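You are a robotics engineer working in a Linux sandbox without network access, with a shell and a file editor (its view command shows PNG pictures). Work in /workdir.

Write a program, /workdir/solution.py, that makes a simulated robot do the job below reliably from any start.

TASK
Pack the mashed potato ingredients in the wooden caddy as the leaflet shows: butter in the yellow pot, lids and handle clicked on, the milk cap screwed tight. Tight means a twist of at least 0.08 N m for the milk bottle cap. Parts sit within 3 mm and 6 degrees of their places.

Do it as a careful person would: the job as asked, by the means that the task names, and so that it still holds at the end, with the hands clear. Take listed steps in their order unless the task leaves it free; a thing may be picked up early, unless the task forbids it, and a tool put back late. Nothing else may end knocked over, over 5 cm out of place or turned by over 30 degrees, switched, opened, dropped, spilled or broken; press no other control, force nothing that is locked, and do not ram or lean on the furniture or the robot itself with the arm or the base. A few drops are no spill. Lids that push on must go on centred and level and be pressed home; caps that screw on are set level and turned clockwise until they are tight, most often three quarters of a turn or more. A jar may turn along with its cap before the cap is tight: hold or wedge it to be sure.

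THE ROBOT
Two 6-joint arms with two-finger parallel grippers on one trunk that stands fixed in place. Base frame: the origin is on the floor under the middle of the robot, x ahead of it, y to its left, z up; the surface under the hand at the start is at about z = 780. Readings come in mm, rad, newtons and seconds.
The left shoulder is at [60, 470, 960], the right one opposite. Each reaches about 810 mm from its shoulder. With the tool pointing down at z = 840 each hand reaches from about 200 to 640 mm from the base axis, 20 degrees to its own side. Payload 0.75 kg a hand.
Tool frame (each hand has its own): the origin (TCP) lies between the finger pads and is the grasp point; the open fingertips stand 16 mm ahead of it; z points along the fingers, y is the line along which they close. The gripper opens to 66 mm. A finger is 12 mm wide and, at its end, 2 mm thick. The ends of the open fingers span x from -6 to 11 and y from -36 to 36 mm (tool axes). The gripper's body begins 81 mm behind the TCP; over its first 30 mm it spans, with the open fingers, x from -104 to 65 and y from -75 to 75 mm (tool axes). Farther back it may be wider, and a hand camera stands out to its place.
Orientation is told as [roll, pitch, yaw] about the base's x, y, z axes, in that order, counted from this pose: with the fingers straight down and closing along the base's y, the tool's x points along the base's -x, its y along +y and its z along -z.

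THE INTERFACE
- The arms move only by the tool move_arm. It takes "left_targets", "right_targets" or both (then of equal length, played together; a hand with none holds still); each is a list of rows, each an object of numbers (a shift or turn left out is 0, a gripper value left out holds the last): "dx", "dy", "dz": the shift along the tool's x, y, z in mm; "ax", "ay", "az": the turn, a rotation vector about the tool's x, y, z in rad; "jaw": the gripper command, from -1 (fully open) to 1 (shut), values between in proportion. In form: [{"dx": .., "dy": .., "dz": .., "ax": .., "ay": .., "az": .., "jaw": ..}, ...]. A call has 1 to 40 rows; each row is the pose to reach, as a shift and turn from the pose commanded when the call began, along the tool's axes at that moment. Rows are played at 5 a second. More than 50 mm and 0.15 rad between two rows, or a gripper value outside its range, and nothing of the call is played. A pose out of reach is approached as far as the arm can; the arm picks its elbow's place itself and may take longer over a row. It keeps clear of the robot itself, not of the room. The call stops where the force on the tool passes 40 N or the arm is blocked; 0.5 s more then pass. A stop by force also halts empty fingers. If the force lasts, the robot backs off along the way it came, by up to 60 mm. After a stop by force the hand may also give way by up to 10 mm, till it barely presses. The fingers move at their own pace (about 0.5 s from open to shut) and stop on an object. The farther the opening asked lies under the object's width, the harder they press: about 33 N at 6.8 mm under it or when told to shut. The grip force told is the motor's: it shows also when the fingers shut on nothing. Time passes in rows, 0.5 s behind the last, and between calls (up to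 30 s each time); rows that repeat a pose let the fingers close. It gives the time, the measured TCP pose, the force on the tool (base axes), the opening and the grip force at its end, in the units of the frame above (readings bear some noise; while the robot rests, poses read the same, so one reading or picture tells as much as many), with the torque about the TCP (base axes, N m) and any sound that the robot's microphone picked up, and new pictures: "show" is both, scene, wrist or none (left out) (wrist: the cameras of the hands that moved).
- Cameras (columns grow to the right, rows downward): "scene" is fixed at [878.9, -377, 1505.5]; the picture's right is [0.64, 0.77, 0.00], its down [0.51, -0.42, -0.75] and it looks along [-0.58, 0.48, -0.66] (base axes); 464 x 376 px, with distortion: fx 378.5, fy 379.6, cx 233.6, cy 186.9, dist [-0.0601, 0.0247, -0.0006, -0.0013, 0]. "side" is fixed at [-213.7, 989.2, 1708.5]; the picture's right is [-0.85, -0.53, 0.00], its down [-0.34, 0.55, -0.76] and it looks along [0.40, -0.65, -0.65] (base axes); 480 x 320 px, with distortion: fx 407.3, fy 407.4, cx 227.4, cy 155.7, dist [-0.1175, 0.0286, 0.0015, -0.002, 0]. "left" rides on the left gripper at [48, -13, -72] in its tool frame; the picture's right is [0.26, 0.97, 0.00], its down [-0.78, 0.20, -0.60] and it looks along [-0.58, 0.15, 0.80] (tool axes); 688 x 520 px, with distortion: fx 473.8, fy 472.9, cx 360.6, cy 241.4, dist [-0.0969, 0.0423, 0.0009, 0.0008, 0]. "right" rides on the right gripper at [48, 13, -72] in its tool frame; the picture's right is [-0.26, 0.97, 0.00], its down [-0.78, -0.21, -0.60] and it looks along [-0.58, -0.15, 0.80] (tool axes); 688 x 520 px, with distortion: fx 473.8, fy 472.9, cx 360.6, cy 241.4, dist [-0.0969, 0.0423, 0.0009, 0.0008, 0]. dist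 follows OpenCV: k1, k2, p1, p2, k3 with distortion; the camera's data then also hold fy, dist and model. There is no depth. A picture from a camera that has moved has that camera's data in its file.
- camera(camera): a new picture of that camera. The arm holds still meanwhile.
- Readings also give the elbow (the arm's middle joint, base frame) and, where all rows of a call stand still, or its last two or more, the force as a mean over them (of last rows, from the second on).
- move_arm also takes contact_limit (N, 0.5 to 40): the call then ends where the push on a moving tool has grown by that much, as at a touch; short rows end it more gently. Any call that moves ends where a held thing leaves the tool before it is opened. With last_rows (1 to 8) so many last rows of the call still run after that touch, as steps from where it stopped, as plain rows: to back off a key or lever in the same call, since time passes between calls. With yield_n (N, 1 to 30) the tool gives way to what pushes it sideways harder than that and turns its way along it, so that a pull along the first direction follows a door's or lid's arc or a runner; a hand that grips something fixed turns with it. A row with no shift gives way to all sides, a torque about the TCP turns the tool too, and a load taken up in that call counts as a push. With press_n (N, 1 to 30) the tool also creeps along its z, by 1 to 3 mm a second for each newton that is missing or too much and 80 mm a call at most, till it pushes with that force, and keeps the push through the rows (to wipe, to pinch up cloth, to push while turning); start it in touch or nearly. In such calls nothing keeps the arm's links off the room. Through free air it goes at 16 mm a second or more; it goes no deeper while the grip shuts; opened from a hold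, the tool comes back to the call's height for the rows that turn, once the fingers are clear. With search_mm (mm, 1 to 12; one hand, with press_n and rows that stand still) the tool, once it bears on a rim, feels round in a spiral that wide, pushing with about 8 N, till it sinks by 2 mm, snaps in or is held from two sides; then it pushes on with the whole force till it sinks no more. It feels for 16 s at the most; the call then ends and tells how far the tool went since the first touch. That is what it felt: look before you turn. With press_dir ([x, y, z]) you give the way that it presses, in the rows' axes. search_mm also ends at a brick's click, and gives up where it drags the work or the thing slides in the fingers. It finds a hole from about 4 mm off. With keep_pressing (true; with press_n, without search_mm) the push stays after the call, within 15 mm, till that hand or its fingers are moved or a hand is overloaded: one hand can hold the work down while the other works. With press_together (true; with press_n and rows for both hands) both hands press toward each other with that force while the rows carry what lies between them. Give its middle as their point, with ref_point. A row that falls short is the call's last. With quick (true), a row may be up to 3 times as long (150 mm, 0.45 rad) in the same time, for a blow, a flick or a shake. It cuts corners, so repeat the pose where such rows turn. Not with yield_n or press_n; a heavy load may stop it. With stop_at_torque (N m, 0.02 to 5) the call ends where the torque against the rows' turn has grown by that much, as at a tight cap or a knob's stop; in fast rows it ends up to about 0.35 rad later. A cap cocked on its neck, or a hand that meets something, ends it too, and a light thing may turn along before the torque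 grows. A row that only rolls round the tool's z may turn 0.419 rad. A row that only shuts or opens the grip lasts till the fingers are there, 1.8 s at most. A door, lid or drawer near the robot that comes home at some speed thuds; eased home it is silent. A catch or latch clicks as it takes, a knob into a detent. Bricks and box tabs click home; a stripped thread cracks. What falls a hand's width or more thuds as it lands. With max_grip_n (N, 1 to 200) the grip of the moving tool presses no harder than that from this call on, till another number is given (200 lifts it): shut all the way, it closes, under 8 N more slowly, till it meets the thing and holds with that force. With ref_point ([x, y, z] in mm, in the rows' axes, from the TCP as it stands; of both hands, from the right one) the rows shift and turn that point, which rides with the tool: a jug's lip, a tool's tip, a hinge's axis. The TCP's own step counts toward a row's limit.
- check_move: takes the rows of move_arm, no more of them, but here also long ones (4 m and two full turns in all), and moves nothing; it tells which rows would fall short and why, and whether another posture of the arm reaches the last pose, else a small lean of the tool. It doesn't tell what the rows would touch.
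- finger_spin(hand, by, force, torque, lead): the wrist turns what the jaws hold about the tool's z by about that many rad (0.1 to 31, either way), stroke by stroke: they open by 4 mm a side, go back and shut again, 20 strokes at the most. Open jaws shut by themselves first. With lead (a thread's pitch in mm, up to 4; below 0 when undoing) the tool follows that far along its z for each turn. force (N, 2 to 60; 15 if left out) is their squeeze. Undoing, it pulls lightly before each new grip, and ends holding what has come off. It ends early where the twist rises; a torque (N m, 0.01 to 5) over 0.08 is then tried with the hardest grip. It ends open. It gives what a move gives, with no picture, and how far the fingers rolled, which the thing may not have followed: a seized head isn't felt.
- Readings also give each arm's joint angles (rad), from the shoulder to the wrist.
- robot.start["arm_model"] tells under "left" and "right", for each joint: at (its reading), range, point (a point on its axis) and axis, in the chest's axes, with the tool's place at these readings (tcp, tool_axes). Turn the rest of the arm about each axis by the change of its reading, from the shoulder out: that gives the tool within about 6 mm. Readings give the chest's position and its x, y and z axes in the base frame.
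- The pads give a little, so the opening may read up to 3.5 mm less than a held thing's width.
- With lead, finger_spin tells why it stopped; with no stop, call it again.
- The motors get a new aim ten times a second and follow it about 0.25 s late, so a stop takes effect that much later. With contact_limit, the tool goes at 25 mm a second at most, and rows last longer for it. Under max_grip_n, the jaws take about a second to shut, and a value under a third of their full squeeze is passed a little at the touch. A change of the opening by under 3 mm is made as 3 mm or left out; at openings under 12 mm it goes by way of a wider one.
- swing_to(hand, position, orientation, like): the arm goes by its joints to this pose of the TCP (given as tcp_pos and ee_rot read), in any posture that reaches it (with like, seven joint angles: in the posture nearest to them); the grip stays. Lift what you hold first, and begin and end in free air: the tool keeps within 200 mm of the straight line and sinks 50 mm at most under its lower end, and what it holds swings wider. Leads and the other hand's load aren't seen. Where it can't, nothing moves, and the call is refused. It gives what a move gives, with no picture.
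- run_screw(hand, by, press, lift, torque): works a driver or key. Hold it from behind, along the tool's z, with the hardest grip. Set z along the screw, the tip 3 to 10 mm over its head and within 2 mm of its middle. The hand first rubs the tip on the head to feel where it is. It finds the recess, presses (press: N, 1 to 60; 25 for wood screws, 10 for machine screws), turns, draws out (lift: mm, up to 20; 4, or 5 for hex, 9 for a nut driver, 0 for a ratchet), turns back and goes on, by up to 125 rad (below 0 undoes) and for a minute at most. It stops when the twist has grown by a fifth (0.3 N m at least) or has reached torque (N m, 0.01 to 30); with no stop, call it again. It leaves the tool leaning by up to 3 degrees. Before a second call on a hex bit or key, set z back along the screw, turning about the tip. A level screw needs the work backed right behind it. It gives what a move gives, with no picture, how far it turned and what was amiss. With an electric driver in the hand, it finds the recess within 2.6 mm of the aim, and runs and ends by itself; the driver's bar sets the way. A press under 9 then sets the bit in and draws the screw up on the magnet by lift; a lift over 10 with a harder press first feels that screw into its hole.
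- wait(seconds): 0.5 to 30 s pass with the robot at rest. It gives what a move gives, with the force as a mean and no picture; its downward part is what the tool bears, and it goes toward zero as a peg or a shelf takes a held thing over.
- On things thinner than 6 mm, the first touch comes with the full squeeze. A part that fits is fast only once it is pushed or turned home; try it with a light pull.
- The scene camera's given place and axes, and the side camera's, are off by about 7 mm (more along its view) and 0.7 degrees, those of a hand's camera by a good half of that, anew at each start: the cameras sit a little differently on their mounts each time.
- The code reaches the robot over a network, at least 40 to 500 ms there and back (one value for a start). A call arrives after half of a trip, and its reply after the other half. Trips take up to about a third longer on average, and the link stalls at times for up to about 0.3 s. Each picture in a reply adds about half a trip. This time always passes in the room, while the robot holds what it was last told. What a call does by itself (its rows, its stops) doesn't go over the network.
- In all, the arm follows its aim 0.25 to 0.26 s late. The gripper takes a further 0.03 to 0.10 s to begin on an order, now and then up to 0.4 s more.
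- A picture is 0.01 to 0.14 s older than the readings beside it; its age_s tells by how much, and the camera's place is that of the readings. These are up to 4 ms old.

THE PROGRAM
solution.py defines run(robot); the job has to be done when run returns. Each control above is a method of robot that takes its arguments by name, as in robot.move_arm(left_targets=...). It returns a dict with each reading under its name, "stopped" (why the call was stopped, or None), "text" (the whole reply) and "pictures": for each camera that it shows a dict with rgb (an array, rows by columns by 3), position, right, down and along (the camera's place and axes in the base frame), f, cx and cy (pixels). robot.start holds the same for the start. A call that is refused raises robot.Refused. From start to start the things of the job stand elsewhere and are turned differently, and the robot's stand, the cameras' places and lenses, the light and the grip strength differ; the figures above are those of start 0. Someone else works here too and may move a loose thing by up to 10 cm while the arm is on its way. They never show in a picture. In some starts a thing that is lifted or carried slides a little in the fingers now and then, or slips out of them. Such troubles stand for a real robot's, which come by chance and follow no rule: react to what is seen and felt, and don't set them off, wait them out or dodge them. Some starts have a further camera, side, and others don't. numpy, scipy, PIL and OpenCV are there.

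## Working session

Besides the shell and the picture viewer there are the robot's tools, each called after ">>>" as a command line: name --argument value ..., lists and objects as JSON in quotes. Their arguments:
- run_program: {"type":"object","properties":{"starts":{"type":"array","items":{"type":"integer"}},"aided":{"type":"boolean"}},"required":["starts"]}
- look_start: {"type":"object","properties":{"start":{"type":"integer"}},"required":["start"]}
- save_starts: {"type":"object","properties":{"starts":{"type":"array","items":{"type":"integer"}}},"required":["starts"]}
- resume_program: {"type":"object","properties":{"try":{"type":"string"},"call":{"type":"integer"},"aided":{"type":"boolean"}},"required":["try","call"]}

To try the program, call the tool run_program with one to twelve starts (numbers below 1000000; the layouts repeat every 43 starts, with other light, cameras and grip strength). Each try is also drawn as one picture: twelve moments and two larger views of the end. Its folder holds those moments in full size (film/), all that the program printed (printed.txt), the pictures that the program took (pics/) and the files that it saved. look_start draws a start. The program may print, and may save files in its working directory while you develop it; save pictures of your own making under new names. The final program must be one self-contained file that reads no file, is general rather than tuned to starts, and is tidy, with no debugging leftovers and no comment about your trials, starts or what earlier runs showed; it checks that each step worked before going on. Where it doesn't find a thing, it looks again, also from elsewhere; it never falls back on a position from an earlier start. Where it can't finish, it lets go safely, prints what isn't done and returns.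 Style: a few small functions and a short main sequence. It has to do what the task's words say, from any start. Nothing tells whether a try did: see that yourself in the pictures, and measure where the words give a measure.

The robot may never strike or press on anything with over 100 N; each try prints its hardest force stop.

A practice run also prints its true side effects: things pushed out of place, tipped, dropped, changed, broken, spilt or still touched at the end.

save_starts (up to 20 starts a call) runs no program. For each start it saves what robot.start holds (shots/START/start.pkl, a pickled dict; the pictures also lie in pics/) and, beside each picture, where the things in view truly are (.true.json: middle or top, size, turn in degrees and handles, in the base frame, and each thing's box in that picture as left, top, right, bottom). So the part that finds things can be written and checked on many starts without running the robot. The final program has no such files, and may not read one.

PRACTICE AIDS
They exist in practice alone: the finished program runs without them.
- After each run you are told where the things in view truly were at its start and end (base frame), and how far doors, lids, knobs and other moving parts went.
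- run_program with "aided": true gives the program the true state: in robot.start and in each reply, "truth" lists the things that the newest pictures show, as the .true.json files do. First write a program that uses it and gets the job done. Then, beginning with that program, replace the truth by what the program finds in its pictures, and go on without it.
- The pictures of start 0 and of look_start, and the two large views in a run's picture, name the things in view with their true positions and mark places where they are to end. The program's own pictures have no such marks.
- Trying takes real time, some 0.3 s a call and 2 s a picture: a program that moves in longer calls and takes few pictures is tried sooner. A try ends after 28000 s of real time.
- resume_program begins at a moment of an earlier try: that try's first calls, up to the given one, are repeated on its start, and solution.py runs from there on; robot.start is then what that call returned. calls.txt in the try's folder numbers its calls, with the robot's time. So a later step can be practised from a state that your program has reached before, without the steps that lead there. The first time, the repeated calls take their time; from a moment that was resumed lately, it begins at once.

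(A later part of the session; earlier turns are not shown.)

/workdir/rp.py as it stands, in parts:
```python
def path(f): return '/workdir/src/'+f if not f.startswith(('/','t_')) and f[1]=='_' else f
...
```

>>> run_program --starts '[1012,1013,1014,1015,1016,1017,1018,1019,1020,1021,1022,1023]' --aided false

```text
start 1012: the program ran to its end; ended at 2026 s after 819 calls; force stops 0; side effects: none; picture: runs/063_start1012/film.png
truly, at the start (base frame, mm): long divider middle [510.0, -180.0, 811.0], turned -90.0 degrees; short divider middle [465.0, -180.0, 811.0], turned -90.0 degrees; short divider middle [420.0, -180.0, 811.0], turned -90.0 degrees; garlic pot middle [271.0, 468.0, 820.0], turned 117.0 degrees; celery leaves pot middle [303.0, 390.0, 820.0], turned -90.0 degrees; cream cheese pot middle [386.0, 519.0, 820.0], turned 5.0 degrees; butter pot middle [415.0, 450.0, 820.0], turned -2.0 degrees; butter cube middle [393.0, 390.0, 804.0], turned -78.0 degrees; small milk bottle middle [313.0, -95.0, 837.0], turned -90.0 degrees; salt shaker middle [358.0, -220.0, 823.0], turned -90.0 degrees; pepper shaker middle [334.0, -355.0, 811.0], turned 95.0 degrees; purple pot lid middle [483.0, 390.0, 798.0], turned -90.0 degrees; green pot lid middle [393.0, 305.0, 798.0], turned -90.0 degrees; blue pot lid middle [483.0, 475.0, 798.0], turned -90.0 degrees; yellow pot lid middle [483.0, 305.0, 798.0], turned -90.0 degrees; milk bottle cap middle [298.0, -165.0, 799.0], turned -90.0 degrees
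truly, at the end (base frame, mm): long divider middle [360.0, 104.0, 817.0], turned -89.0 degrees; short divider middle [361.0, 66.0, 817.0], turned -179.0 degrees; short divider middle [360.0, 140.0, 817.0], turned 1.0 degrees; garlic pot middle [321.0, 176.0, 826.0], turned 77.0 degrees; celery leaves pot middle [323.0, 103.0, 826.0], turned -119.0 degrees; cream cheese pot middle [395.0, 177.0, 826.0], turned -47.0 degrees; butter pot middle [398.0, 103.0, 826.0], turned -38.0 degrees; butter cube middle [399.0, 103.0, 826.0], turned -149.0 degrees; small milk bottle middle [399.0, 31.0, 843.0], turned 8.0 degrees; salt shaker middle [325.0, 46.0, 829.0], turned -50.0 degrees; pepper shaker middle [326.0, 11.0, 829.0], turned 149.0 degrees; purple pot lid middle [321.0, 176.0, 853.0], turned -122.0 degrees; green pot lid middle [323.0, 103.0, 853.0], turned -159.0 degrees; blue pot lid middle [395.0, 177.0, 853.0], turned -139.0 degrees; yellow pot lid middle [398.0, 103.0, 853.0], turned -115.0 degrees; milk bottle cap middle [399.0, 31.0, 885.0], turned -131.0 degrees
Trying again: the purple pot is not where it was, or out of reach
The caddy is packed.

start 1013: the program ran to its end; ended at 2232 s after 804 calls; force stops 0; side effects: none; picture: runs/063_start1013/film.png
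truly, at the start (base frame, mm): long divider middle [610.0, -330.0, 811.0], turned -90.0 degrees; short divider middle [565.0, -330.0, 811.0], turned -90.0 degrees; short divider middle [520.0, -330.0, 811.0], turned -90.0 degrees; garlic pot middle [403.0, 325.0, 820.0], turned -90.0 degrees; celery leaves pot middle [403.0, 240.0, 820.0], turned -90.0 degrees; cream cheese pot middle [403.0, 155.0, 820.0], turned -90.0 degrees; butter pot middle [470.0, 332.0, 820.0], turned 168.0 degrees; butter cube middle [493.0, 240.0, 804.0], turned -78.0 degrees; small milk bottle middle [413.0, -245.0, 837.0], turned -90.0 degrees; salt shaker middle [458.0, -370.0, 823.0], turned -90.0 degrees; pepper shaker middle [450.0, -490.0, 811.0], turned 39.0 degrees; purple pot lid middle [583.0, 240.0, 798.0], turned -90.0 degrees; green pot lid middle [493.0, 155.0, 798.0], turned -90.0 degrees; blue pot lid middle [550.0, 332.0, 798.0], turned -96.0 degrees; yellow pot lid middle [583.0, 155.0, 798.0], turned -90.0 degrees; milk bottle cap middle [398.0, -315.0, 799.0], turned -90.0 degrees
truly, at the end (base frame, mm): long divider middle [463.0, -46.0, 817.0], turned -89.0 degrees; short divider middle [465.0, -84.0, 817.0], turned -179.0 degrees; short divider middle [463.0, -10.0, 817.0], turned -179.0 degrees; garlic pot middle [426.0, 25.0, 826.0], turned -110.0 degrees; celery leaves pot middle [427.0, -48.0, 826.0], turned -151.0 degrees; cream cheese pot middle [499.0, 28.0, 826.0], turned -99.0 degrees; butter pot middle [501.0, -46.0, 826.0], turned -109.0 degrees; butter cube middle [501.0, -42.0, 826.0], turned -75.0 degrees; small milk bottle middle [502.0, -120.0, 843.0], turned -102.0 degrees; salt shaker middle [428.0, -104.0, 829.0], turned -16.0 degrees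; pepper shaker middle [429.0, -139.0, 829.0], turned 114.0 degrees; purple pot lid middle [426.0, 25.0, 853.0], turned -120.0 degrees; green pot lid middle [427.0, -48.0, 853.0], turned -94.0 degrees; blue pot lid middle [499.0, 28.0, 853.0], turned -155.0 degrees; yellow pot lid middle [501.0, -46.0, 853.0], turned -124.0 degrees; milk bottle cap middle [502.0, -120.0, 885.0], turned 63.0 degrees
Trying again: the blue pot is not where it was, or out of reach
The caddy is packed.

start 1014: the program ran to its end; ended at 2325 s after 866 calls; force stops 0; side effects: none; picture: runs/063_start1014/film.png
truly, at the start (base frame, mm): long divider middle [610.0, -230.0, 811.0], turned -90.0 degrees; short divider middle [565.0, -230.0, 811.0], turned -90.0 degrees; short divider middle [520.0, -230.0, 811.0], turned -90.0 degrees; garlic pot middle [380.0, 439.0, 820.0], turned -11.0 degrees; celery leaves pot middle [403.0, 340.0, 820.0], turned -90.0 degrees; cream cheese pot middle [403.0, 255.0, 820.0], turned -90.0 degrees; butter pot middle [481.0, 452.0, 820.0], turned -123.0 degrees; butter cube middle [493.0, 340.0, 804.0], turned -78.0 degrees; small milk bottle middle [413.0, -145.0, 837.0], turned -90.0 degrees; salt shaker middle [458.0, -270.0, 823.0], turned -90.0 degrees; pepper shaker middle [358.0, -422.0, 794.0], turned -3.0 degrees; purple pot lid middle [583.0, 340.0, 798.0], turned -90.0 degrees; green pot lid middle [493.0, 255.0, 798.0], turned -90.0 degrees; blue pot lid middle [572.0, 446.0, 798.0], turned -33.0 degrees; yellow pot lid middle [583.0, 255.0, 798.0], turned -90.0 degrees; milk bottle cap middle [398.0, -215.0, 799.0], turned -90.0 degrees
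truly, at the end (base frame, mm): long divider middle [464.0, 53.0, 817.0], turned -89.0 degrees; short divider middle [465.0, 16.0, 817.0], turned -179.0 degrees; short divider middle [464.0, 90.0, 817.0], turned 1.0 degrees; garlic pot middle [426.0, 127.0, 826.0], turned -53.0 degrees; celery leaves pot middle [426.0, 52.0, 826.0], turned -122.0 degrees; cream cheese pot middle [500.0, 127.0, 826.0], turned -100.0 degrees; butter pot middle [502.0, 53.0, 826.0], turned 169.0 degrees; butter cube middle [503.0, 50.0, 826.0], turned -134.0 degrees; small milk bottle middle [501.0, -20.0, 843.0], turned 135.0 degrees; salt shaker middle [429.0, -4.0, 829.0], turned -39.0 degrees; pepper shaker middle [430.0, -39.0, 829.0], turned -179.0 degrees; purple pot lid middle [426.0, 127.0, 853.0], turned -128.0 degrees; green pot lid middle [426.0, 52.0, 853.0], turned -121.0 degrees; blue pot lid middle [500.0, 127.0, 853.0], turned -73.0 degrees; yellow pot lid middle [502.0, 53.0, 853.0], turned -106.0 degrees; milk bottle cap middle [501.0, -20.0, 885.0], turned -109.0 degrees
Trying again: the left hand was stopped: stopped in row 5 (left hand): the held thing left the tool; the commanded pose is now the measured one
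Trying again: the right hand was stopped: stopped in row 5 (right hand): the held thing left the tool; the commanded pose is now the measured one
The caddy is packed.

start 1015: the program ran to its end; ended at 2126 s after 811 calls; force stops 0; side effects: none; picture: runs/063_start1015/film.png
truly, at the start (base frame, mm): long divider middle [610.0, -230.0, 811.0], turned -90.0 degrees; short divider middle [565.0, -230.0, 811.0], turned -90.0 degrees; short divider middle [520.0, -230.0, 811.0], turned -90.0 degrees; garlic pot middle [382.0, 451.0, 820.0], turned -144.0 degrees; celery leaves pot middle [403.0, 340.0, 820.0], turned -90.0 degrees; cream cheese pot middle [403.0, 255.0, 820.0], turned -90.0 degrees; butter pot middle [498.0, 446.0, 820.0], turned -75.0 degrees; butter cube middle [493.0, 340.0, 804.0], turned -78.0 degrees; small milk bottle middle [413.0, -145.0, 837.0], turned -90.0 degrees; salt shaker middle [458.0, -270.0, 823.0], turned -90.0 degrees; pepper shaker middle [458.0, -332.0, 823.0], turned -90.0 degrees; purple pot lid middle [583.0, 340.0, 798.0], turned -90.0 degrees; green pot lid middle [493.0, 255.0, 798.0], turned -90.0 degrees; blue pot lid middle [597.0, 479.0, 796.0], turned 163.0 degrees; yellow pot lid middle [583.0, 255.0, 798.0], turned -90.0 degrees; milk bottle cap middle [398.0, -215.0, 799.0], turned -90.0 degrees
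truly, at the end (base frame, mm): long divider middle [463.0, 52.0, 817.0], turned -89.0 degrees; short divider middle [465.0, 15.0, 817.0], turned -179.0 degrees; short divider middle [463.0, 89.0, 817.0], turned 1.0 degrees; garlic pot middle [425.0, 124.0, 826.0], turned 176.0 degrees; celery leaves pot middle [426.0, 51.0, 826.0], turned -108.0 degrees; cream cheese pot middle [499.0, 126.0, 826.0], turned -102.0 degrees; butter pot middle [501.0, 52.0, 826.0], turned -120.0 degrees; butter cube middle [501.0, 53.0, 826.0], turned -132.0 degrees; small milk bottle middle [502.0, -22.0, 843.0], turned 16.0 degrees; salt shaker middle [429.0, -5.0, 829.0], turned -45.0 degrees; pepper shaker middle [430.0, -40.0, 829.0], turned -36.0 degrees; purple pot lid middle [425.0, 124.0, 853.0], turned -123.0 degrees; green pot lid middle [426.0, 51.0, 853.0], turned -107.0 degrees; blue pot lid middle [499.0, 126.0, 853.0], turned 58.0 degrees; yellow pot lid middle [501.0, 52.0, 853.0], turned -115.0 degrees; milk bottle cap middle [502.0, -22.0, 885.0], turned -109.0 degrees
The caddy is packed.

start 1016: the program ran to its end; ended at 2085 s after 813 calls; force stops 0; side effects: none; picture: runs/063_start1016/film.png
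truly, at the start (base frame, mm): long divider middle [610.0, -180.0, 811.0], turned -90.0 degrees; short divider middle [565.0, -180.0, 811.0], turned -90.0 degrees; short divider middle [520.0, -180.0, 811.0], turned -90.0 degrees; garlic pot middle [400.0, 503.0, 820.0], turned 36.0 degrees; celery leaves pot middle [403.0, 390.0, 820.0], turned -90.0 degrees; cream cheese pot middle [403.0, 305.0, 820.0], turned -90.0 degrees; butter pot middle [488.0, 509.0, 820.0], turned 125.0 degrees; butter cube middle [493.0, 390.0, 804.0], turned -78.0 degrees; small milk bottle middle [413.0, -95.0, 837.0], turned -90.0 degrees; salt shaker middle [504.0, -68.0, 823.0], turned -34.0 degrees; pepper shaker middle [569.0, -376.0, 794.0], turned -177.0 degrees; purple pot lid middle [583.0, 390.0, 798.0], turned -90.0 degrees; green pot lid middle [493.0, 305.0, 798.0], turned -90.0 degrees; blue pot lid middle [583.0, 475.0, 798.0], turned -90.0 degrees; yellow pot lid middle [583.0, 305.0, 798.0], turned -90.0 degrees; milk bottle cap middle [398.0, -165.0, 799.0], turned -90.0 degrees
truly, at the end (base frame, mm): long divider middle [462.0, 106.0, 817.0], turned -89.0 degrees; short divider middle [464.0, 68.0, 817.0], turned -179.0 degrees; short divider middle [462.0, 142.0, 817.0], turned 2.0 degrees; garlic pot middle [423.0, 178.0, 826.0], turned -13.0 degrees; celery leaves pot middle [426.0, 104.0, 826.0], turned -122.0 degrees; cream cheese pot middle [498.0, 180.0, 826.0], turned -110.0 degrees; butter pot middle [499.0, 106.0, 826.0], turned 65.0 degrees; butter cube middle [498.0, 110.0, 826.0], turned -149.0 degrees; small milk bottle middle [500.0, 32.0, 843.0], turned 21.0 degrees; salt shaker middle [428.0, 48.0, 829.0], turned 4.0 degrees; pepper shaker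 middle [428.0, 13.0, 829.0], turned -39.0 degrees; purple pot lid middle [423.0, 178.0, 853.0], turned -120.0 degrees; green pot lid middle [426.0, 104.0, 853.0], turned -122.0 degrees; blue pot lid middle [498.0, 180.0, 853.0], turned -130.0 degrees; yellow pot lid middle [499.0, 106.0, 853.0], turned -109.0 degrees; milk bottle cap middle [500.0, 32.0, 885.0], turned -88.0 degrees
The caddy is packed.

start 1017: the program ran to its end; ended at 2063 s after 768 calls; force stops 0; side effects: none; picture: runs/063_start1017/film.png
truly, at the start (base frame, mm): long divider middle [510.0, -330.0, 811.0], turned -90.0 degrees; short divider middle [465.0, -330.0, 811.0], turned -90.0 degrees; short divider middle [420.0, -330.0, 811.0], turned -90.0 degrees; garlic pot middle [318.0, 348.0, 820.0], turned 43.0 degrees; celery leaves pot middle [303.0, 240.0, 820.0], turned -90.0 degrees; cream cheese pot middle [303.0, 155.0, 820.0], turned -90.0 degrees; butter pot middle [405.0, 338.0, 820.0], turned -11.0 degrees; butter cube middle [393.0, 240.0, 804.0], turned -78.0 degrees; small milk bottle middle [313.0, -245.0, 837.0], turned -90.0 degrees; salt shaker middle [404.0, -495.0, 811.0], turned 84.0 degrees; pepper shaker middle [358.0, -432.0, 823.0], turned -90.0 degrees; purple pot lid middle [483.0, 240.0, 798.0], turned -90.0 degrees; green pot lid middle [393.0, 155.0, 798.0], turned -90.0 degrees; blue pot lid middle [483.0, 325.0, 798.0], turned -90.0 degrees; yellow pot lid middle [483.0, 155.0, 798.0], turned -90.0 degrees; milk bottle cap middle [298.0, -508.0, 787.0], turned -126.0 degrees
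truly, at the end (base frame, mm): long divider middle [364.0, -48.0, 817.0], turned -89.0 degrees; short divider middle [366.0, -85.0, 817.0], turned -179.0 degrees; short divider middle [364.0, -11.0, 817.0], turned -179.0 degrees; garlic pot middle [326.0, 25.0, 826.0], turned 29.0 degrees; celery leaves pot middle [327.0, -49.0, 826.0], turned -109.0 degrees; cream cheese pot middle [400.0, 26.0, 826.0], turned -77.0 degrees; butter pot middle [402.0, -47.0, 826.0], turned -68.0 degrees; butter cube middle [404.0, -49.0, 826.0], turned -154.0 degrees; small milk bottle middle [403.0, -122.0, 843.0], turned -79.0 degrees; salt shaker middle [330.0, -106.0, 829.0], turned -173.0 degrees; pepper shaker middle [329.0, -141.0, 829.0], turned -16.0 degrees; purple pot lid middle [326.0, 25.0, 853.0], turned -118.0 degrees; green pot lid middle [327.0, -49.0, 853.0], turned -82.0 degrees; blue pot lid middle [400.0, 26.0, 853.0], turned -128.0 degrees; yellow pot lid middle [402.0, -47.0, 853.0], turned -114.0 degrees; milk bottle cap middle [403.0, -122.0, 885.0], turned 127.0 degrees
Trying again: the yellow pot is not where it was, or out of reach
The caddy is packed.

start 1018: the program ran to its end; ended at 2043 s after 719 calls; force stops 0; side effects: none; picture: runs/063_start1018/film.png
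truly, at the start (base frame, mm): long divider middle [510.0, -330.0, 811.0], turned -90.0 degrees; short divider middle [465.0, -330.0, 811.0], turned -90.0 degrees; short divider middle [420.0, -330.0, 811.0], turned -90.0 degrees; garlic pot middle [280.0, 355.0, 820.0], turned 22.0 degrees; celery leaves pot middle [303.0, 240.0, 820.0], turned -90.0 degrees; cream cheese pot middle [303.0, 155.0, 820.0], turned -90.0 degrees; butter pot middle [385.0, 360.0, 820.0], turned -53.0 degrees; butter cube middle [393.0, 240.0, 804.0], turned -78.0 degrees; small milk bottle middle [313.0, -245.0, 837.0], turned -90.0 degrees; salt shaker middle [447.0, -526.0, 794.0], turned -178.0 degrees; pepper shaker middle [371.0, -494.0, 811.0], turned 164.0 degrees; purple pot lid middle [483.0, 240.0, 798.0], turned -90.0 degrees; green pot lid middle [393.0, 155.0, 798.0], turned -90.0 degrees; blue pot lid middle [490.0, 355.0, 798.0], turned 173.0 degrees; yellow pot lid middle [483.0, 155.0, 798.0], turned -90.0 degrees; milk bottle cap middle [298.0, -315.0, 799.0], turned -90.0 degrees
truly, at the end (base frame, mm): long divider middle [363.0, -47.0, 817.0], turned -89.0 degrees; short divider middle [364.0, -84.0, 817.0], turned -179.0 degrees; short divider middle [362.0, -11.0, 817.0], turned -179.0 degrees; garlic pot middle [325.0, 26.0, 826.0], turned 5.0 degrees; celery leaves pot middle [325.0, -49.0, 826.0], turned -101.0 degrees; cream cheese pot middle [398.0, 28.0, 826.0], turned -68.0 degrees; butter pot middle [400.0, -46.0, 826.0], turned -34.0 degrees; butter cube middle [402.0, -49.0, 826.0], turned -148.0 degrees; small milk bottle middle [400.0, -121.0, 843.0], turned -97.0 degrees; salt shaker middle [326.0, -105.0, 829.0], turned 41.0 degrees; pepper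 shaker middle [328.0, -139.0, 829.0], turned -117.0 degrees; purple pot lid middle [325.0, 26.0, 853.0], turned -117.0 degrees; green pot lid middle [325.0, -49.0, 853.0], turned -95.0 degrees; blue pot lid middle [398.0, 28.0, 853.0], turned 138.0 degrees; yellow pot lid middle [400.0, -46.0, 853.0], turned -117.0 degrees; milk bottle cap middle [400.0, -121.0, 885.0], turned 79.0 degrees
Trying again: the left hand was stopped: stopped in row 7 (left hand): the held thing left the tool; the commanded pose is now the measured one
The caddy is packed.

start 1019: the program ran to its end; ended at 1882 s after 702 calls; force stops 0; side effects: none; picture: runs/063_start1019/film.png
truly, at the start (base frame, mm): long divider middle [510.0, -330.0, 811.0], turned -90.0 degrees; short divider middle [465.0, -330.0, 811.0], turned -90.0 degrees; short divider middle [420.0, -330.0, 811.0], turned -90.0 degrees; garlic pot middle [274.0, 365.0, 820.0], turned -171.0 degrees; celery leaves pot middle [303.0, 240.0, 820.0], turned -90.0 degrees; cream cheese pot middle [303.0, 155.0, 820.0], turned -90.0 degrees; butter pot middle [393.0, 325.0, 820.0], turned -90.0 degrees; butter cube middle [393.0, 240.0, 804.0], turned -78.0 degrees; small milk bottle middle [313.0, -245.0, 837.0], turned -90.0 degrees; salt shaker middle [299.0, -511.0, 811.0], turned 73.0 degrees; pepper shaker middle [348.0, -523.0, 794.0], turned -2.0 degrees; purple pot lid middle [483.0, 240.0, 798.0], turned -90.0 degrees; green pot lid middle [393.0, 155.0, 798.0], turned -90.0 degrees; blue pot lid middle [464.0, 360.0, 798.0], turned -93.0 degrees; yellow pot lid middle [483.0, 155.0, 798.0], turned -90.0 degrees; milk bottle cap middle [298.0, -315.0, 799.0], turned -90.0 degrees
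truly, at the end (base frame, mm): long divider middle [365.0, -46.0, 817.0], turned -89.0 degrees; short divider middle [366.0, -83.0, 817.0], turned -179.0 degrees; short divider middle [365.0, -9.0, 817.0], turned -179.0 degrees; garlic pot middle [328.0, 26.0, 826.0], turned 167.0 degrees; celery leaves pot middle [328.0, -48.0, 826.0], turned -122.0 degrees; cream cheese pot middle [402.0, 29.0, 826.0], turned -100.0 degrees; butter pot middle [403.0, -46.0, 826.0], turned -72.0 degrees; butter cube middle [402.0, -45.0, 826.0], turned -149.0 degrees; small milk bottle middle [404.0, -120.0, 843.0], turned -111.0 degrees; salt shaker middle [330.0, -103.0, 829.0], turned 178.0 degrees; pepper shaker middle [330.0, -138.0, 829.0], turned 133.0 degrees; purple pot lid middle [328.0, 26.0, 853.0], turned -114.0 degrees; green pot lid middle [328.0, -48.0, 853.0], turned -81.0 degrees; blue pot lid middle [402.0, 29.0, 853.0], turned -119.0 degrees; yellow pot lid middle [403.0, -46.0, 853.0], turned -106.0 degrees; milk bottle cap middle [404.0, -120.0, 885.0], turned 83.0 degrees
The caddy is packed.

start 1020: the program ran to its end; ended at 1944 s after 727 calls; force stops 0; side effects: none; picture: runs/063_start1020/film.png
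truly, at the start (base frame, mm): long divider middle [460.0, -230.0, 811.0], turned -90.0 degrees; short divider middle [415.0, -230.0, 811.0], turned -90.0 degrees; short divider middle [370.0, -230.0, 811.0], turned -90.0 degrees; garlic pot middle [243.0, 488.0, 815.0], turned 165.0 degrees; celery leaves pot middle [253.0, 340.0, 820.0], turned -90.0 degrees; cream cheese pot middle [253.0, 255.0, 820.0], turned -90.0 degrees; butter pot middle [343.0, 425.0, 820.0], turned -90.0 degrees; butter cube middle [343.0, 340.0, 804.0], turned -78.0 degrees; small milk bottle middle [263.0, -145.0, 837.0], turned -90.0 degrees; salt shaker middle [267.0, -385.0, 811.0], turned -72.0 degrees; pepper shaker middle [317.0, -403.0, 811.0], turned 118.0 degrees; purple pot lid middle [433.0, 340.0, 798.0], turned -90.0 degrees; green pot lid middle [343.0, 255.0, 798.0], turned -90.0 degrees; blue pot lid middle [436.0, 474.0, 797.0], turned -28.0 degrees; yellow pot lid middle [433.0, 255.0, 798.0], turned -90.0 degrees; milk bottle cap middle [248.0, -215.0, 799.0], turned -90.0 degrees
truly, at the end (base frame, mm): long divider middle [312.0, 53.0, 817.0], turned -89.0 degrees; short divider middle [313.0, 16.0, 817.0], turned -179.0 degrees; short divider middle [312.0, 90.0, 817.0], turned 1.0 degrees; garlic pot middle [275.0, 126.0, 826.0], turned 62.0 degrees; celery leaves pot middle [275.0, 53.0, 826.0], turned -100.0 degrees; cream cheese pot middle [349.0, 128.0, 826.0], turned -92.0 degrees; butter pot middle [349.0, 54.0, 826.0], turned -145.0 degrees; butter cube middle [350.0, 53.0, 826.0], turned -179.0 degrees; small milk bottle middle [350.0, -21.0, 843.0], turned -109.0 degrees; salt shaker middle [277.0, -4.0, 829.0], turned -9.0 degrees; pepper shaker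 middle [277.0, -39.0, 829.0], turned -178.0 degrees; purple pot lid middle [275.0, 126.0, 853.0], turned -126.0 degrees; green pot lid middle [275.0, 53.0, 853.0], turned -96.0 degrees; blue pot lid middle [349.0, 128.0, 853.0], turned -60.0 degrees; yellow pot lid middle [349.0, 54.0, 853.0], turned -124.0 degrees; milk bottle cap middle [350.0, -21.0, 885.0], turned 65.0 degrees
The caddy is packed.

start 1021: the program ran to its end; ended at 1892 s after 719 calls; force stops 0; side effects: none; picture: runs/063_start1021/film.png
truly, at the start (base frame, mm): long divider middle [460.0, -230.0, 811.0], turned -90.0 degrees; short divider middle [415.0, -230.0, 811.0], turned -90.0 degrees; short divider middle [370.0, -230.0, 811.0], turned -90.0 degrees; garlic pot middle [223.0, 413.0, 820.0], turned 91.0 degrees; celery leaves pot middle [253.0, 340.0, 820.0], turned -90.0 degrees; cream cheese pot middle [253.0, 255.0, 820.0], turned -90.0 degrees; butter pot middle [352.0, 439.0, 820.0], turned -156.0 degrees; butter cube middle [343.0, 340.0, 804.0], turned -78.0 degrees; small milk bottle middle [263.0, -145.0, 837.0], turned -90.0 degrees; salt shaker middle [308.0, -270.0, 823.0], turned -90.0 degrees; pepper shaker middle [314.0, -411.0, 811.0], turned -126.0 degrees; purple pot lid middle [433.0, 340.0, 798.0], turned -90.0 degrees; green pot lid middle [343.0, 255.0, 798.0], turned -90.0 degrees; blue pot lid middle [433.0, 425.0, 798.0], turned -90.0 degrees; yellow pot lid middle [433.0, 255.0, 798.0], turned -90.0 degrees; milk bottle cap middle [211.0, -391.0, 787.0], turned 14.0 degrees
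truly, at the end (base frame, mm): long divider middle [311.0, 54.0, 817.0], turned -89.0 degrees; short divider middle [312.0, 17.0, 817.0], turned -179.0 degrees; short divider middle [311.0, 90.0, 817.0], turned 1.0 degrees; garlic pot middle [274.0, 127.0, 826.0], turned 13.0 degrees; celery leaves pot middle [274.0, 53.0, 826.0], turned -101.0 degrees; cream cheese pot middle [347.0, 127.0, 826.0], turned -83.0 degrees; butter pot middle [349.0, 54.0, 826.0], turned 154.0 degrees; butter cube middle [349.0, 57.0, 826.0], turned -180.0 degrees; small milk bottle middle [349.0, -19.0, 843.0], turned -131.0 degrees; salt shaker middle [276.0, -3.0, 829.0], turned -35.0 degrees; pepper shaker middle [276.0, -38.0, 829.0], turned -58.0 degrees; purple pot lid middle [274.0, 127.0, 853.0], turned -130.0 degrees; green pot lid middle [274.0, 53.0, 853.0], turned -86.0 degrees; blue pot lid middle [347.0, 127.0, 853.0], turned -123.0 degrees; yellow pot lid middle [349.0, 54.0, 853.0], turned -118.0 degrees; milk bottle cap middle [349.0, -19.0, 885.0], turned 145.0 degrees
The caddy is packed.

start 1022: the program ran to its end; ended at 2127 s after 761 calls; force stops 0; side effects: none; picture: runs/063_start1022/film.png
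truly, at the start (base frame, mm): long divider middle [510.0, -280.0, 811.0], turned -90.0 degrees; short divider middle [465.0, -280.0, 811.0], turned -90.0 degrees; short divider middle [420.0, -280.0, 811.0], turned -90.0 degrees; garlic pot middle [271.0, 362.0, 820.0], turned 126.0 degrees; celery leaves pot middle [303.0, 290.0, 820.0], turned -90.0 degrees; cream cheese pot middle [303.0, 205.0, 820.0], turned -90.0 degrees; butter pot middle [390.0, 356.0, 820.0], turned -151.0 degrees; butter cube middle [393.0, 290.0, 804.0], turned -78.0 degrees; small milk bottle middle [313.0, -195.0, 837.0], turned -90.0 degrees; salt shaker middle [401.0, -478.0, 794.0], turned 173.0 degrees; pepper shaker middle [333.0, -467.0, 811.0], turned -117.0 degrees; purple pot lid middle [483.0, 290.0, 798.0], turned -90.0 degrees; green pot lid middle [393.0, 205.0, 798.0], turned -90.0 degrees; blue pot lid middle [483.0, 375.0, 798.0], turned -90.0 degrees; yellow pot lid middle [483.0, 205.0, 798.0], turned -90.0 degrees; milk bottle cap middle [260.0, -433.0, 794.0], turned 106.0 degrees
truly, at the end (base frame, mm): long divider middle [366.0, -1.0, 817.0], turned 92.0 degrees; short divider middle [368.0, -39.0, 817.0], turned -178.0 degrees; short divider middle [365.0, 35.0, 817.0], turned -178.0 degrees; garlic pot middle [328.0, 71.0, 826.0], turned 105.0 degrees; celery leaves pot middle [330.0, -3.0, 826.0], turned -98.0 degrees; cream cheese pot middle [402.0, 74.0, 826.0], turned -101.0 degrees; butter pot middle [403.0, -1.0, 826.0], turned -175.0 degrees; butter cube middle [402.0, 3.0, 826.0], turned -148.0 degrees; small milk bottle middle [406.0, -75.0, 843.0], turned 119.0 degrees; salt shaker middle [333.0, -60.0, 829.0], turned -40.0 degrees; pepper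 shaker middle [334.0, -94.0, 829.0], turned -33.0 degrees; purple pot lid middle [328.0, 71.0, 853.0], turned -128.0 degrees; green pot lid middle [330.0, -3.0, 853.0], turned -86.0 degrees; blue pot lid middle [402.0, 74.0, 853.0], turned -126.0 degrees; yellow pot lid middle [403.0, -1.0, 853.0], turned -114.0 degrees; milk bottle cap middle [406.0, -75.0, 885.0], turned -169.0 degrees
Trying again: the long divider does not go in
Trying again: the milk cap is not where it was, or out of reach
The caddy is packed.

start 1023: the program ran to its end; ended at 2232 s after 836 calls; force stops 0; side effects: none; picture: runs/063_start1023/film.png
truly, at the start (base frame, mm): long divider middle [660.0, -230.0, 811.0], turned -90.0 degrees; short divider middle [615.0, -230.0, 811.0], turned -90.0 degrees; short divider middle [570.0, -230.0, 811.0], turned -90.0 degrees; garlic pot middle [468.0, 489.0, 814.0], turned 86.0 degrees; celery leaves pot middle [415.0, 402.0, 820.0], turned -170.0 degrees; cream cheese pot middle [453.0, 255.0, 820.0], turned -90.0 degrees; butter pot middle [550.0, 411.0, 820.0], turned -46.0 degrees; butter cube middle [543.0, 340.0, 804.0], turned -78.0 degrees; small milk bottle middle [463.0, -145.0, 837.0], turned -90.0 degrees; salt shaker middle [508.0, -270.0, 823.0], turned -90.0 degrees; pepper shaker middle [571.0, -117.0, 823.0], turned -34.0 degrees; purple pot lid middle [633.0, 340.0, 798.0], turned -90.0 degrees; green pot lid middle [543.0, 255.0, 798.0], turned -90.0 degrees; blue pot lid middle [633.0, 425.0, 798.0], turned -90.0 degrees; yellow pot lid middle [633.0, 255.0, 798.0], turned -90.0 degrees; milk bottle cap middle [448.0, -215.0, 799.0], turned -90.0 degrees
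truly, at the end (base frame, mm): long divider middle [516.0, 54.0, 817.0], turned -89.0 degrees; short divider middle [518.0, 17.0, 817.0], turned -179.0 degrees; short divider middle [516.0, 91.0, 817.0], turned 1.0 degrees; garlic pot middle [478.0, 126.0, 826.0], turned -16.0 degrees; celery leaves pot middle [480.0, 53.0, 826.0], turned 146.0 degrees; cream cheese pot middle [551.0, 128.0, 826.0], turned -101.0 degrees; butter pot middle [555.0, 55.0, 826.0], turned -123.0 degrees; butter cube middle [557.0, 52.0, 826.0], turned -135.0 degrees; small milk bottle middle [556.0, -19.0, 843.0], turned 49.0 degrees; salt shaker middle [481.0, -3.0, 829.0], turned -3.0 degrees; pepper shaker middle [483.0, -39.0, 829.0], turned -1.0 degrees; purple pot lid middle [478.0, 126.0, 853.0], turned -126.0 degrees; green pot lid middle [480.0, 53.0, 853.0], turned -103.0 degrees; blue pot lid middle [551.0, 128.0, 853.0], turned -128.0 degrees; yellow pot lid middle [555.0, 55.0, 853.0], turned -103.0 degrees; milk bottle cap middle [556.0, -19.0, 885.0], turned -78.0 degrees
The caddy is packed.
```

```bash
cd /workdir && cat tr.py && python3 tr.py <<'E'
1012 360 104 361 66 360 140 321 176 323 103 395 177 398 103 399 31 325 46 326 11
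1013 463 -46 465 -84 463 -10 426 25 427 -48 499 28 501 -46 502 -120 428 -104 429 -139
1014 464 53 465 16 464 90 426 127 426 52 500 127 502 53 501 -20 429 -4 430 -39
1015 463 52 465 15 463 89 425 124 426 51 499 126 501 52 502 -22 429 -5 430 -40
1016 462 106 464 68 462 142 423 178 426 104 498 180 499 106 500 32 428 48 428 13
1017 364 -48 366 -85 364 -11 326 25 327 -49 400 26 402 -47 403 -122 330 -106 329 -141
1018 363 -47 364 -84 362 -11 325 26 325 -49 398 28 400 -46 400 -121 326 -105 328 -139
1019 365 -46 366 -83 365 -9 328 26 328 -48 402 29 403 -46 404 -120 330 -103 330 -138
1020 312 53 313 16 312 90 275 126 275 53 349 128 349 54 350 -21 277 -4 277 -39
1021 311 54 312 17 311 90 274 127 274 53 347 127 349 54 349 -19 276 -3 276 -38
1022 366 -1 368 -39 365 35 328 71 330 -3 402 74 403 -1 406 -75 333 -60 334 -94
1023 516 54 518 17 516 91 478 126 480 53 551 128 555 55 556 -19 481 -3 483 -39
E
ls runs/063_start1012 runs/063_start1012/film
```

```text
"""end truth (x y of long, short, short, garlic, celery, cheese, butter pot, bottle, salt, pepper) -> misses in the caddy's frame"""
import numpy as np,sys
N=np.array([[0,0],[0,-37],[0,37],[-37,74],[-37,0],[37,74],[37,0],[37,-74],[-36.7,-57],[-36.7,-91.2]],float)
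for l in sys.stdin:
    v=l.split(); P=np.array(v[1:],float).reshape(-1,2); k=[0,1,2,8,9]
    a,b=N[k]-N[k].mean(0),P[k]-P[k].mean(0); t=np.arctan2((a[:,0]*b[:,1]-a[:,1]*b[:,0]).sum(),(a*b).sum())
    R=np.array([[np.cos(t),-np.sin(t)],[np.sin(t),np.cos(t)]]); M=(P-P[k].mean(0))@R+N[k].mean(0)-N
    print(v[0],'turn %.1f'%np.degrees(t),'misses',np.round(np.linalg.norm(M,axis=1),1))
1012 turn 1.3 misses [0.8 0.4 0.5 1.  0.6 1.4 1.3 0.8 0.4 0.5]
1013 turn 1.3 misses [0.9 0.7 0.4 1.8 0.7 0.2 0.4 0.3 0.5 0.4]
1014 turn 1.2 misses [0.5 0.3 0.3 0.6 1.5 0.9 1.1 2.  0.6 0.4]
1015 turn 1.7 misses [0.8 0.3 0.4 1.2 0.8 1.3 1.3 1.7 0.8 0.2]
1016 turn 1.4 misses [1.  0.5 0.4 1.  0.5 0.3 0.8 1.6 0.7 0.4]
1017 turn 1.3 misses [0.7 0.6 0.3 0.1 0.6 0.6 0.6 0.6 0.8 1.2]
1018 turn 1.0 misses [0.4 0.7 0.7 0.5 1.3 0.9 0.7 1.1 1.1 0.4]
1019 turn 0.9 misses [0.4 0.1 0.2 1.6 1.6 0.8 0.9 0.8 0.6 0.3]
1020 turn 0.9 misses [0.4 0.1 0.2 0.9 0.7 0.8 0.6 0.8 0.6 0.3]
1021 turn 0.8 misses [0.5 0.2 0.8 0.7 0.6 1.4 0.7 0.8 0.8 0.1]
1022 turn 2.6 misses [0.7 0.6 0.5 1.9 0.5 1.9 1.3 1.5 0.6 0.3]
1023 turn 1.6 misses [0.6 0.3 0.4 1.1 0.4 1.2 1.4 0.3 1.1 1. ]
runs/063_start1012:
calls.txt
film
film.png
pics
printed.txt
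solution.py

runs/063_start1012/film:
00_0s.png
01_46s.png
02_137s.png
03_206s.png
04_341s.png
05_472s.png
06_724s.png
07_993s.png
08_1223s.png
09_1430s.png
10_1759s.png
11_2026s.png
```

View /workdir/runs/063_start1014/film.png

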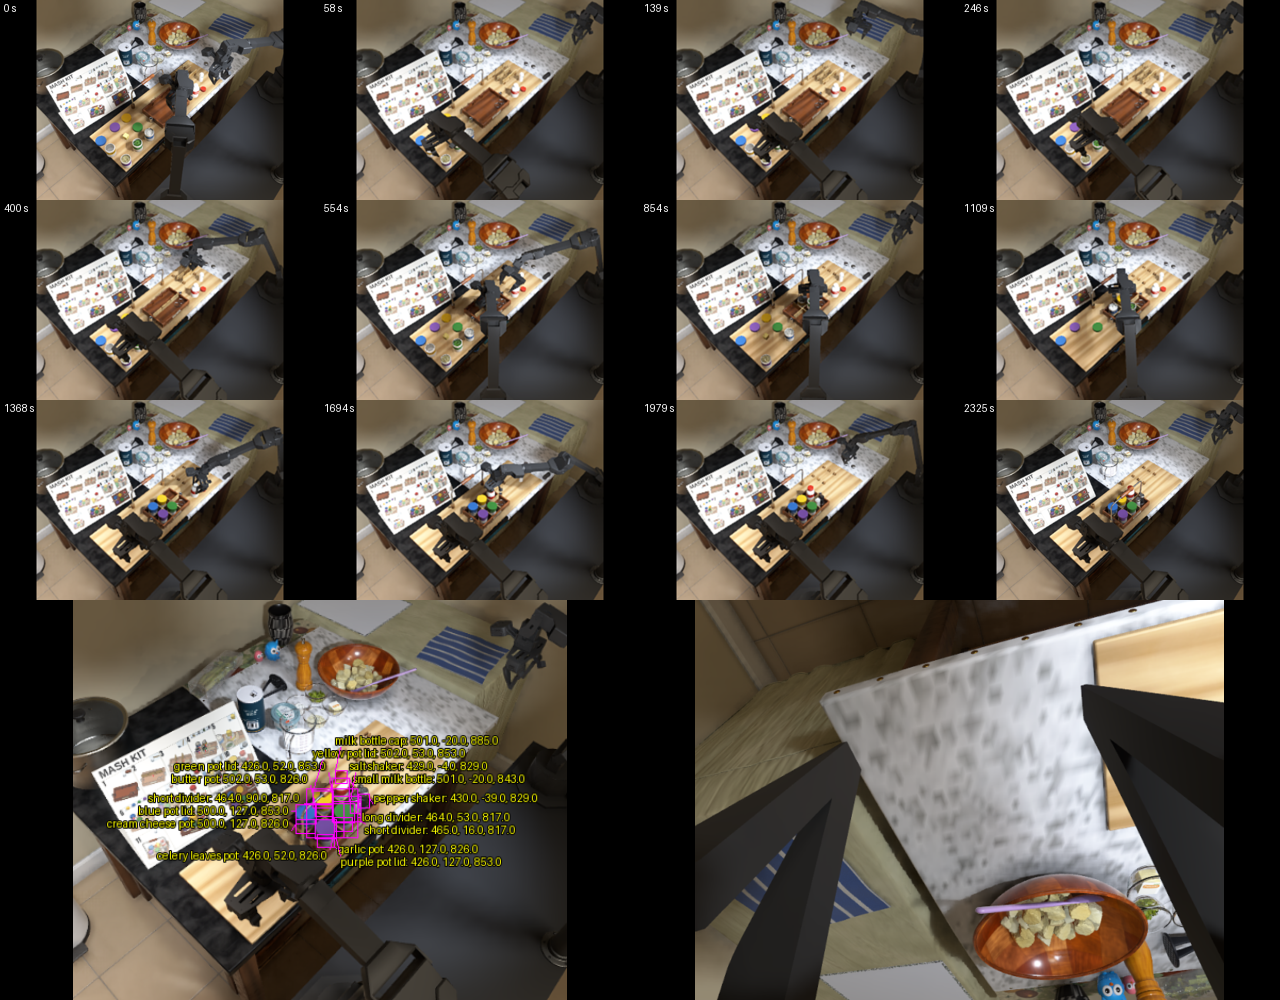

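```bash
cd /workdir && cat pm.py; ls runs/063_start1012/pics | tail -14; tail -25 runs/063_start1012/calls.txt | cut -c1-260; sed -n '/^def clip_handle/,/^def /p;/^def fit_handle/,/^def /p' solution.py; tail -75 solution.py
```

```text
"""pm.py RUN_startS from to [scale] : montage of a final run's pictures"""
import sys,glob,cv2,numpy as np,os
d='runs/'+sys.argv[1]+'/pics/'; a,b=int(sys.argv[2]),int(sys.argv[3]); sc=float(sys.argv[4]) if len(sys.argv)>4 else .5
fs=[f for f in sorted(glob.glob(d+'*t.png'),key=lambda f:int(os.path.basename(f).split('_')[0])) if a<=int(os.path.basename(f).split('_')[0])<=b]
ims=[]
for f in fs:
    im=cv2.resize(cv2.imread(f)[::-1,::-1],None,fx=sc,fy=sc,interpolation=cv2.INTER_AREA).copy(); cv2.putText(im,os.path.basename(f)[:-4],(4,16),0,.55,(0,255,255),2); ims.append(im)
n=int(1400/ims[0].shape[1]); ims+=[ims[0]*0]*(-len(ims)%n)
cv2.imwrite('v/a.png',np.vstack([np.hstack(ims[k:k+n]) for k in range(0,len(ims),n)])); print(len(fs))
865_left.json
865_left.png
867_left.json
867_left.png
869_left.json
869_left.png
871_left.json
871_left.png
874_right.json
874_right.png
876_right.json
876_right.png
878_right.json
878_right.png
795 1973.0 s move_arm
796 1975.8 s move_arm
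797 1977.4 s move_arm
798 1980.3 s move_arm
799 1982.3 s move_arm
800 1983.3 s move_arm
801 1985.5 s move_arm
802 1987.0 s move_arm
803 1990.0 s move_arm
804 1990.7 s move_arm
805 1993.4 s move_arm
806 1994.2 s move_arm
807 1996.7 s move_arm
808 1997.5 s move_arm
809 1999.9 s move_arm
810 2000.6 s move_arm
811 2005.1 s move_arm
812 2011.2 s move_arm
813 2012.0 s move_arm
814 2014.5 s move_arm
815 2015.2 s move_arm
816 2017.4 s move_arm
817 2018.2 s move_arm
818 2024.4 s move_arm
819 2025.8 s move_arm
def fit_handle(bench, arm, part):
    slot_in(bench, arm, part, handle_move, 7)
    park(bench, arm.other)
    push_home(bench, arm, part)


def fit_lid(bench, arm, part):
    part, here = arm.held, arm.tool @ arm.grasp
    if fills(arm, part):
        return release(arm) if part.seated(here) else put_aside(bench, arm)
    arm.held = None
    if part.kind == "cube" and np.linalg.norm((here - part.goal)[:2, 3]) < 30:
        part.pose, part.packed = part.goal, True
    else:
        part.lose(here)


def free_hands(bench):
    for arm in bench.arms:
        if arm.held:
            let_go(bench, arm)


def recover(bench, arm):
    """Frees the hands after a mishap and sees where the caddy stands."""
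    with suppress(Trouble):
        free_hands(bench)
        look_over(bench, arm)


def pack(bench, part, allowance=0.0):
    """Works on a part till it is seen to sit in its place, and clears up after each mishap."""
    for attempt in range(12):
        tolerance = TOLERANCES.get(part.kind, 8) + allowance + 0.1 * attempt
        try:
            free_hands(bench)
            if not part.packed:
                deliver(bench, part)
            elif not isinstance(part, Round) or offset(bench, part) < tolerance:
                return
            else:
                leave(take(bench, part, best_stance(bench, part, part.pose, part.pose)), part)
        except Trouble as trouble:
            print("Trying again:", trouble)
            part.leniency = min(part.leniency + 0.025 * (part.pose is None), 0.1)
            recover(bench, bench.arms[part.side < 0])
    raise Trouble(f"the {part.name} does not come to sit in its place")


def get_ready(bench):
    for arm in bench.arms:
        arm.follow(arm.arc(arm.joints, arm.home))
    for arm in bench.arms:
        find_caddy(bench, arm)
        find_parts(bench, arm)
        park(bench, arm)
    for arm in bench.arms[::-1]:
        survey(bench, arm, CLOSE_UPS)


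def finish(bench):
    with suppress(Trouble):
        free_hands(bench)
    for arm in bench.arms:
        with suppress(Trouble):
            park(bench, arm)


def run(robot):
    bench = Bench(robot)
    *contents, handle = bench.parts
    closures = [part for part in contents if part.closes]
    try:
        get_ready(bench)
        for part in contents + closures + [handle]:
            pack(bench, part)
        for part in closures:
            pack(bench, part, 0.5)
        print("The caddy is packed.")
    except Trouble as trouble:
        print(f"Given up: {trouble}. Still to pack: {[part.name for part in bench.parts if not part.packed]}")
    finish(bench)
```

```bash
cd /workdir && cat > lastp.py <<'E'
"""lastp.py RUN from to k : k-th last right-hand picture of each start -> v/a.png"""
import sys,glob,cv2,numpy as np,os
run,a,b,k=sys.argv[1],int(sys.argv[2]),int(sys.argv[3]),int(sys.argv[4]); hand=sys.argv[5] if len(sys.argv)>5 else 'right'
ims=[]
for s in range(a,b+1):
    fs=sorted(glob.glob(f'runs/{run}_start{s}/pics/*_{hand}.png'),key=lambda f:int(os.path.basename(f).split('_')[0]))
    im=cv2.resize(cv2.imread(fs[-k])[::-1,::-1],None,fx=.75,fy=.75,interpolation=cv2.INTER_AREA).copy(); cv2.putText(im,f'{s} '+os.path.basename(fs[-k])[:-4],(4,16),0,.55,(0,255,255),2); ims.append(im)
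n=3; ims+=[ims[0]*0]*(-len(ims)%n)
cv2.imwrite('v/a.png',np.vstack([np.hstack(ims[k:k+n]) for k in range(0,len(ims),n)]))
E
python3 lastp.py 063 1012 1023 1
```

```text
(no output)
```

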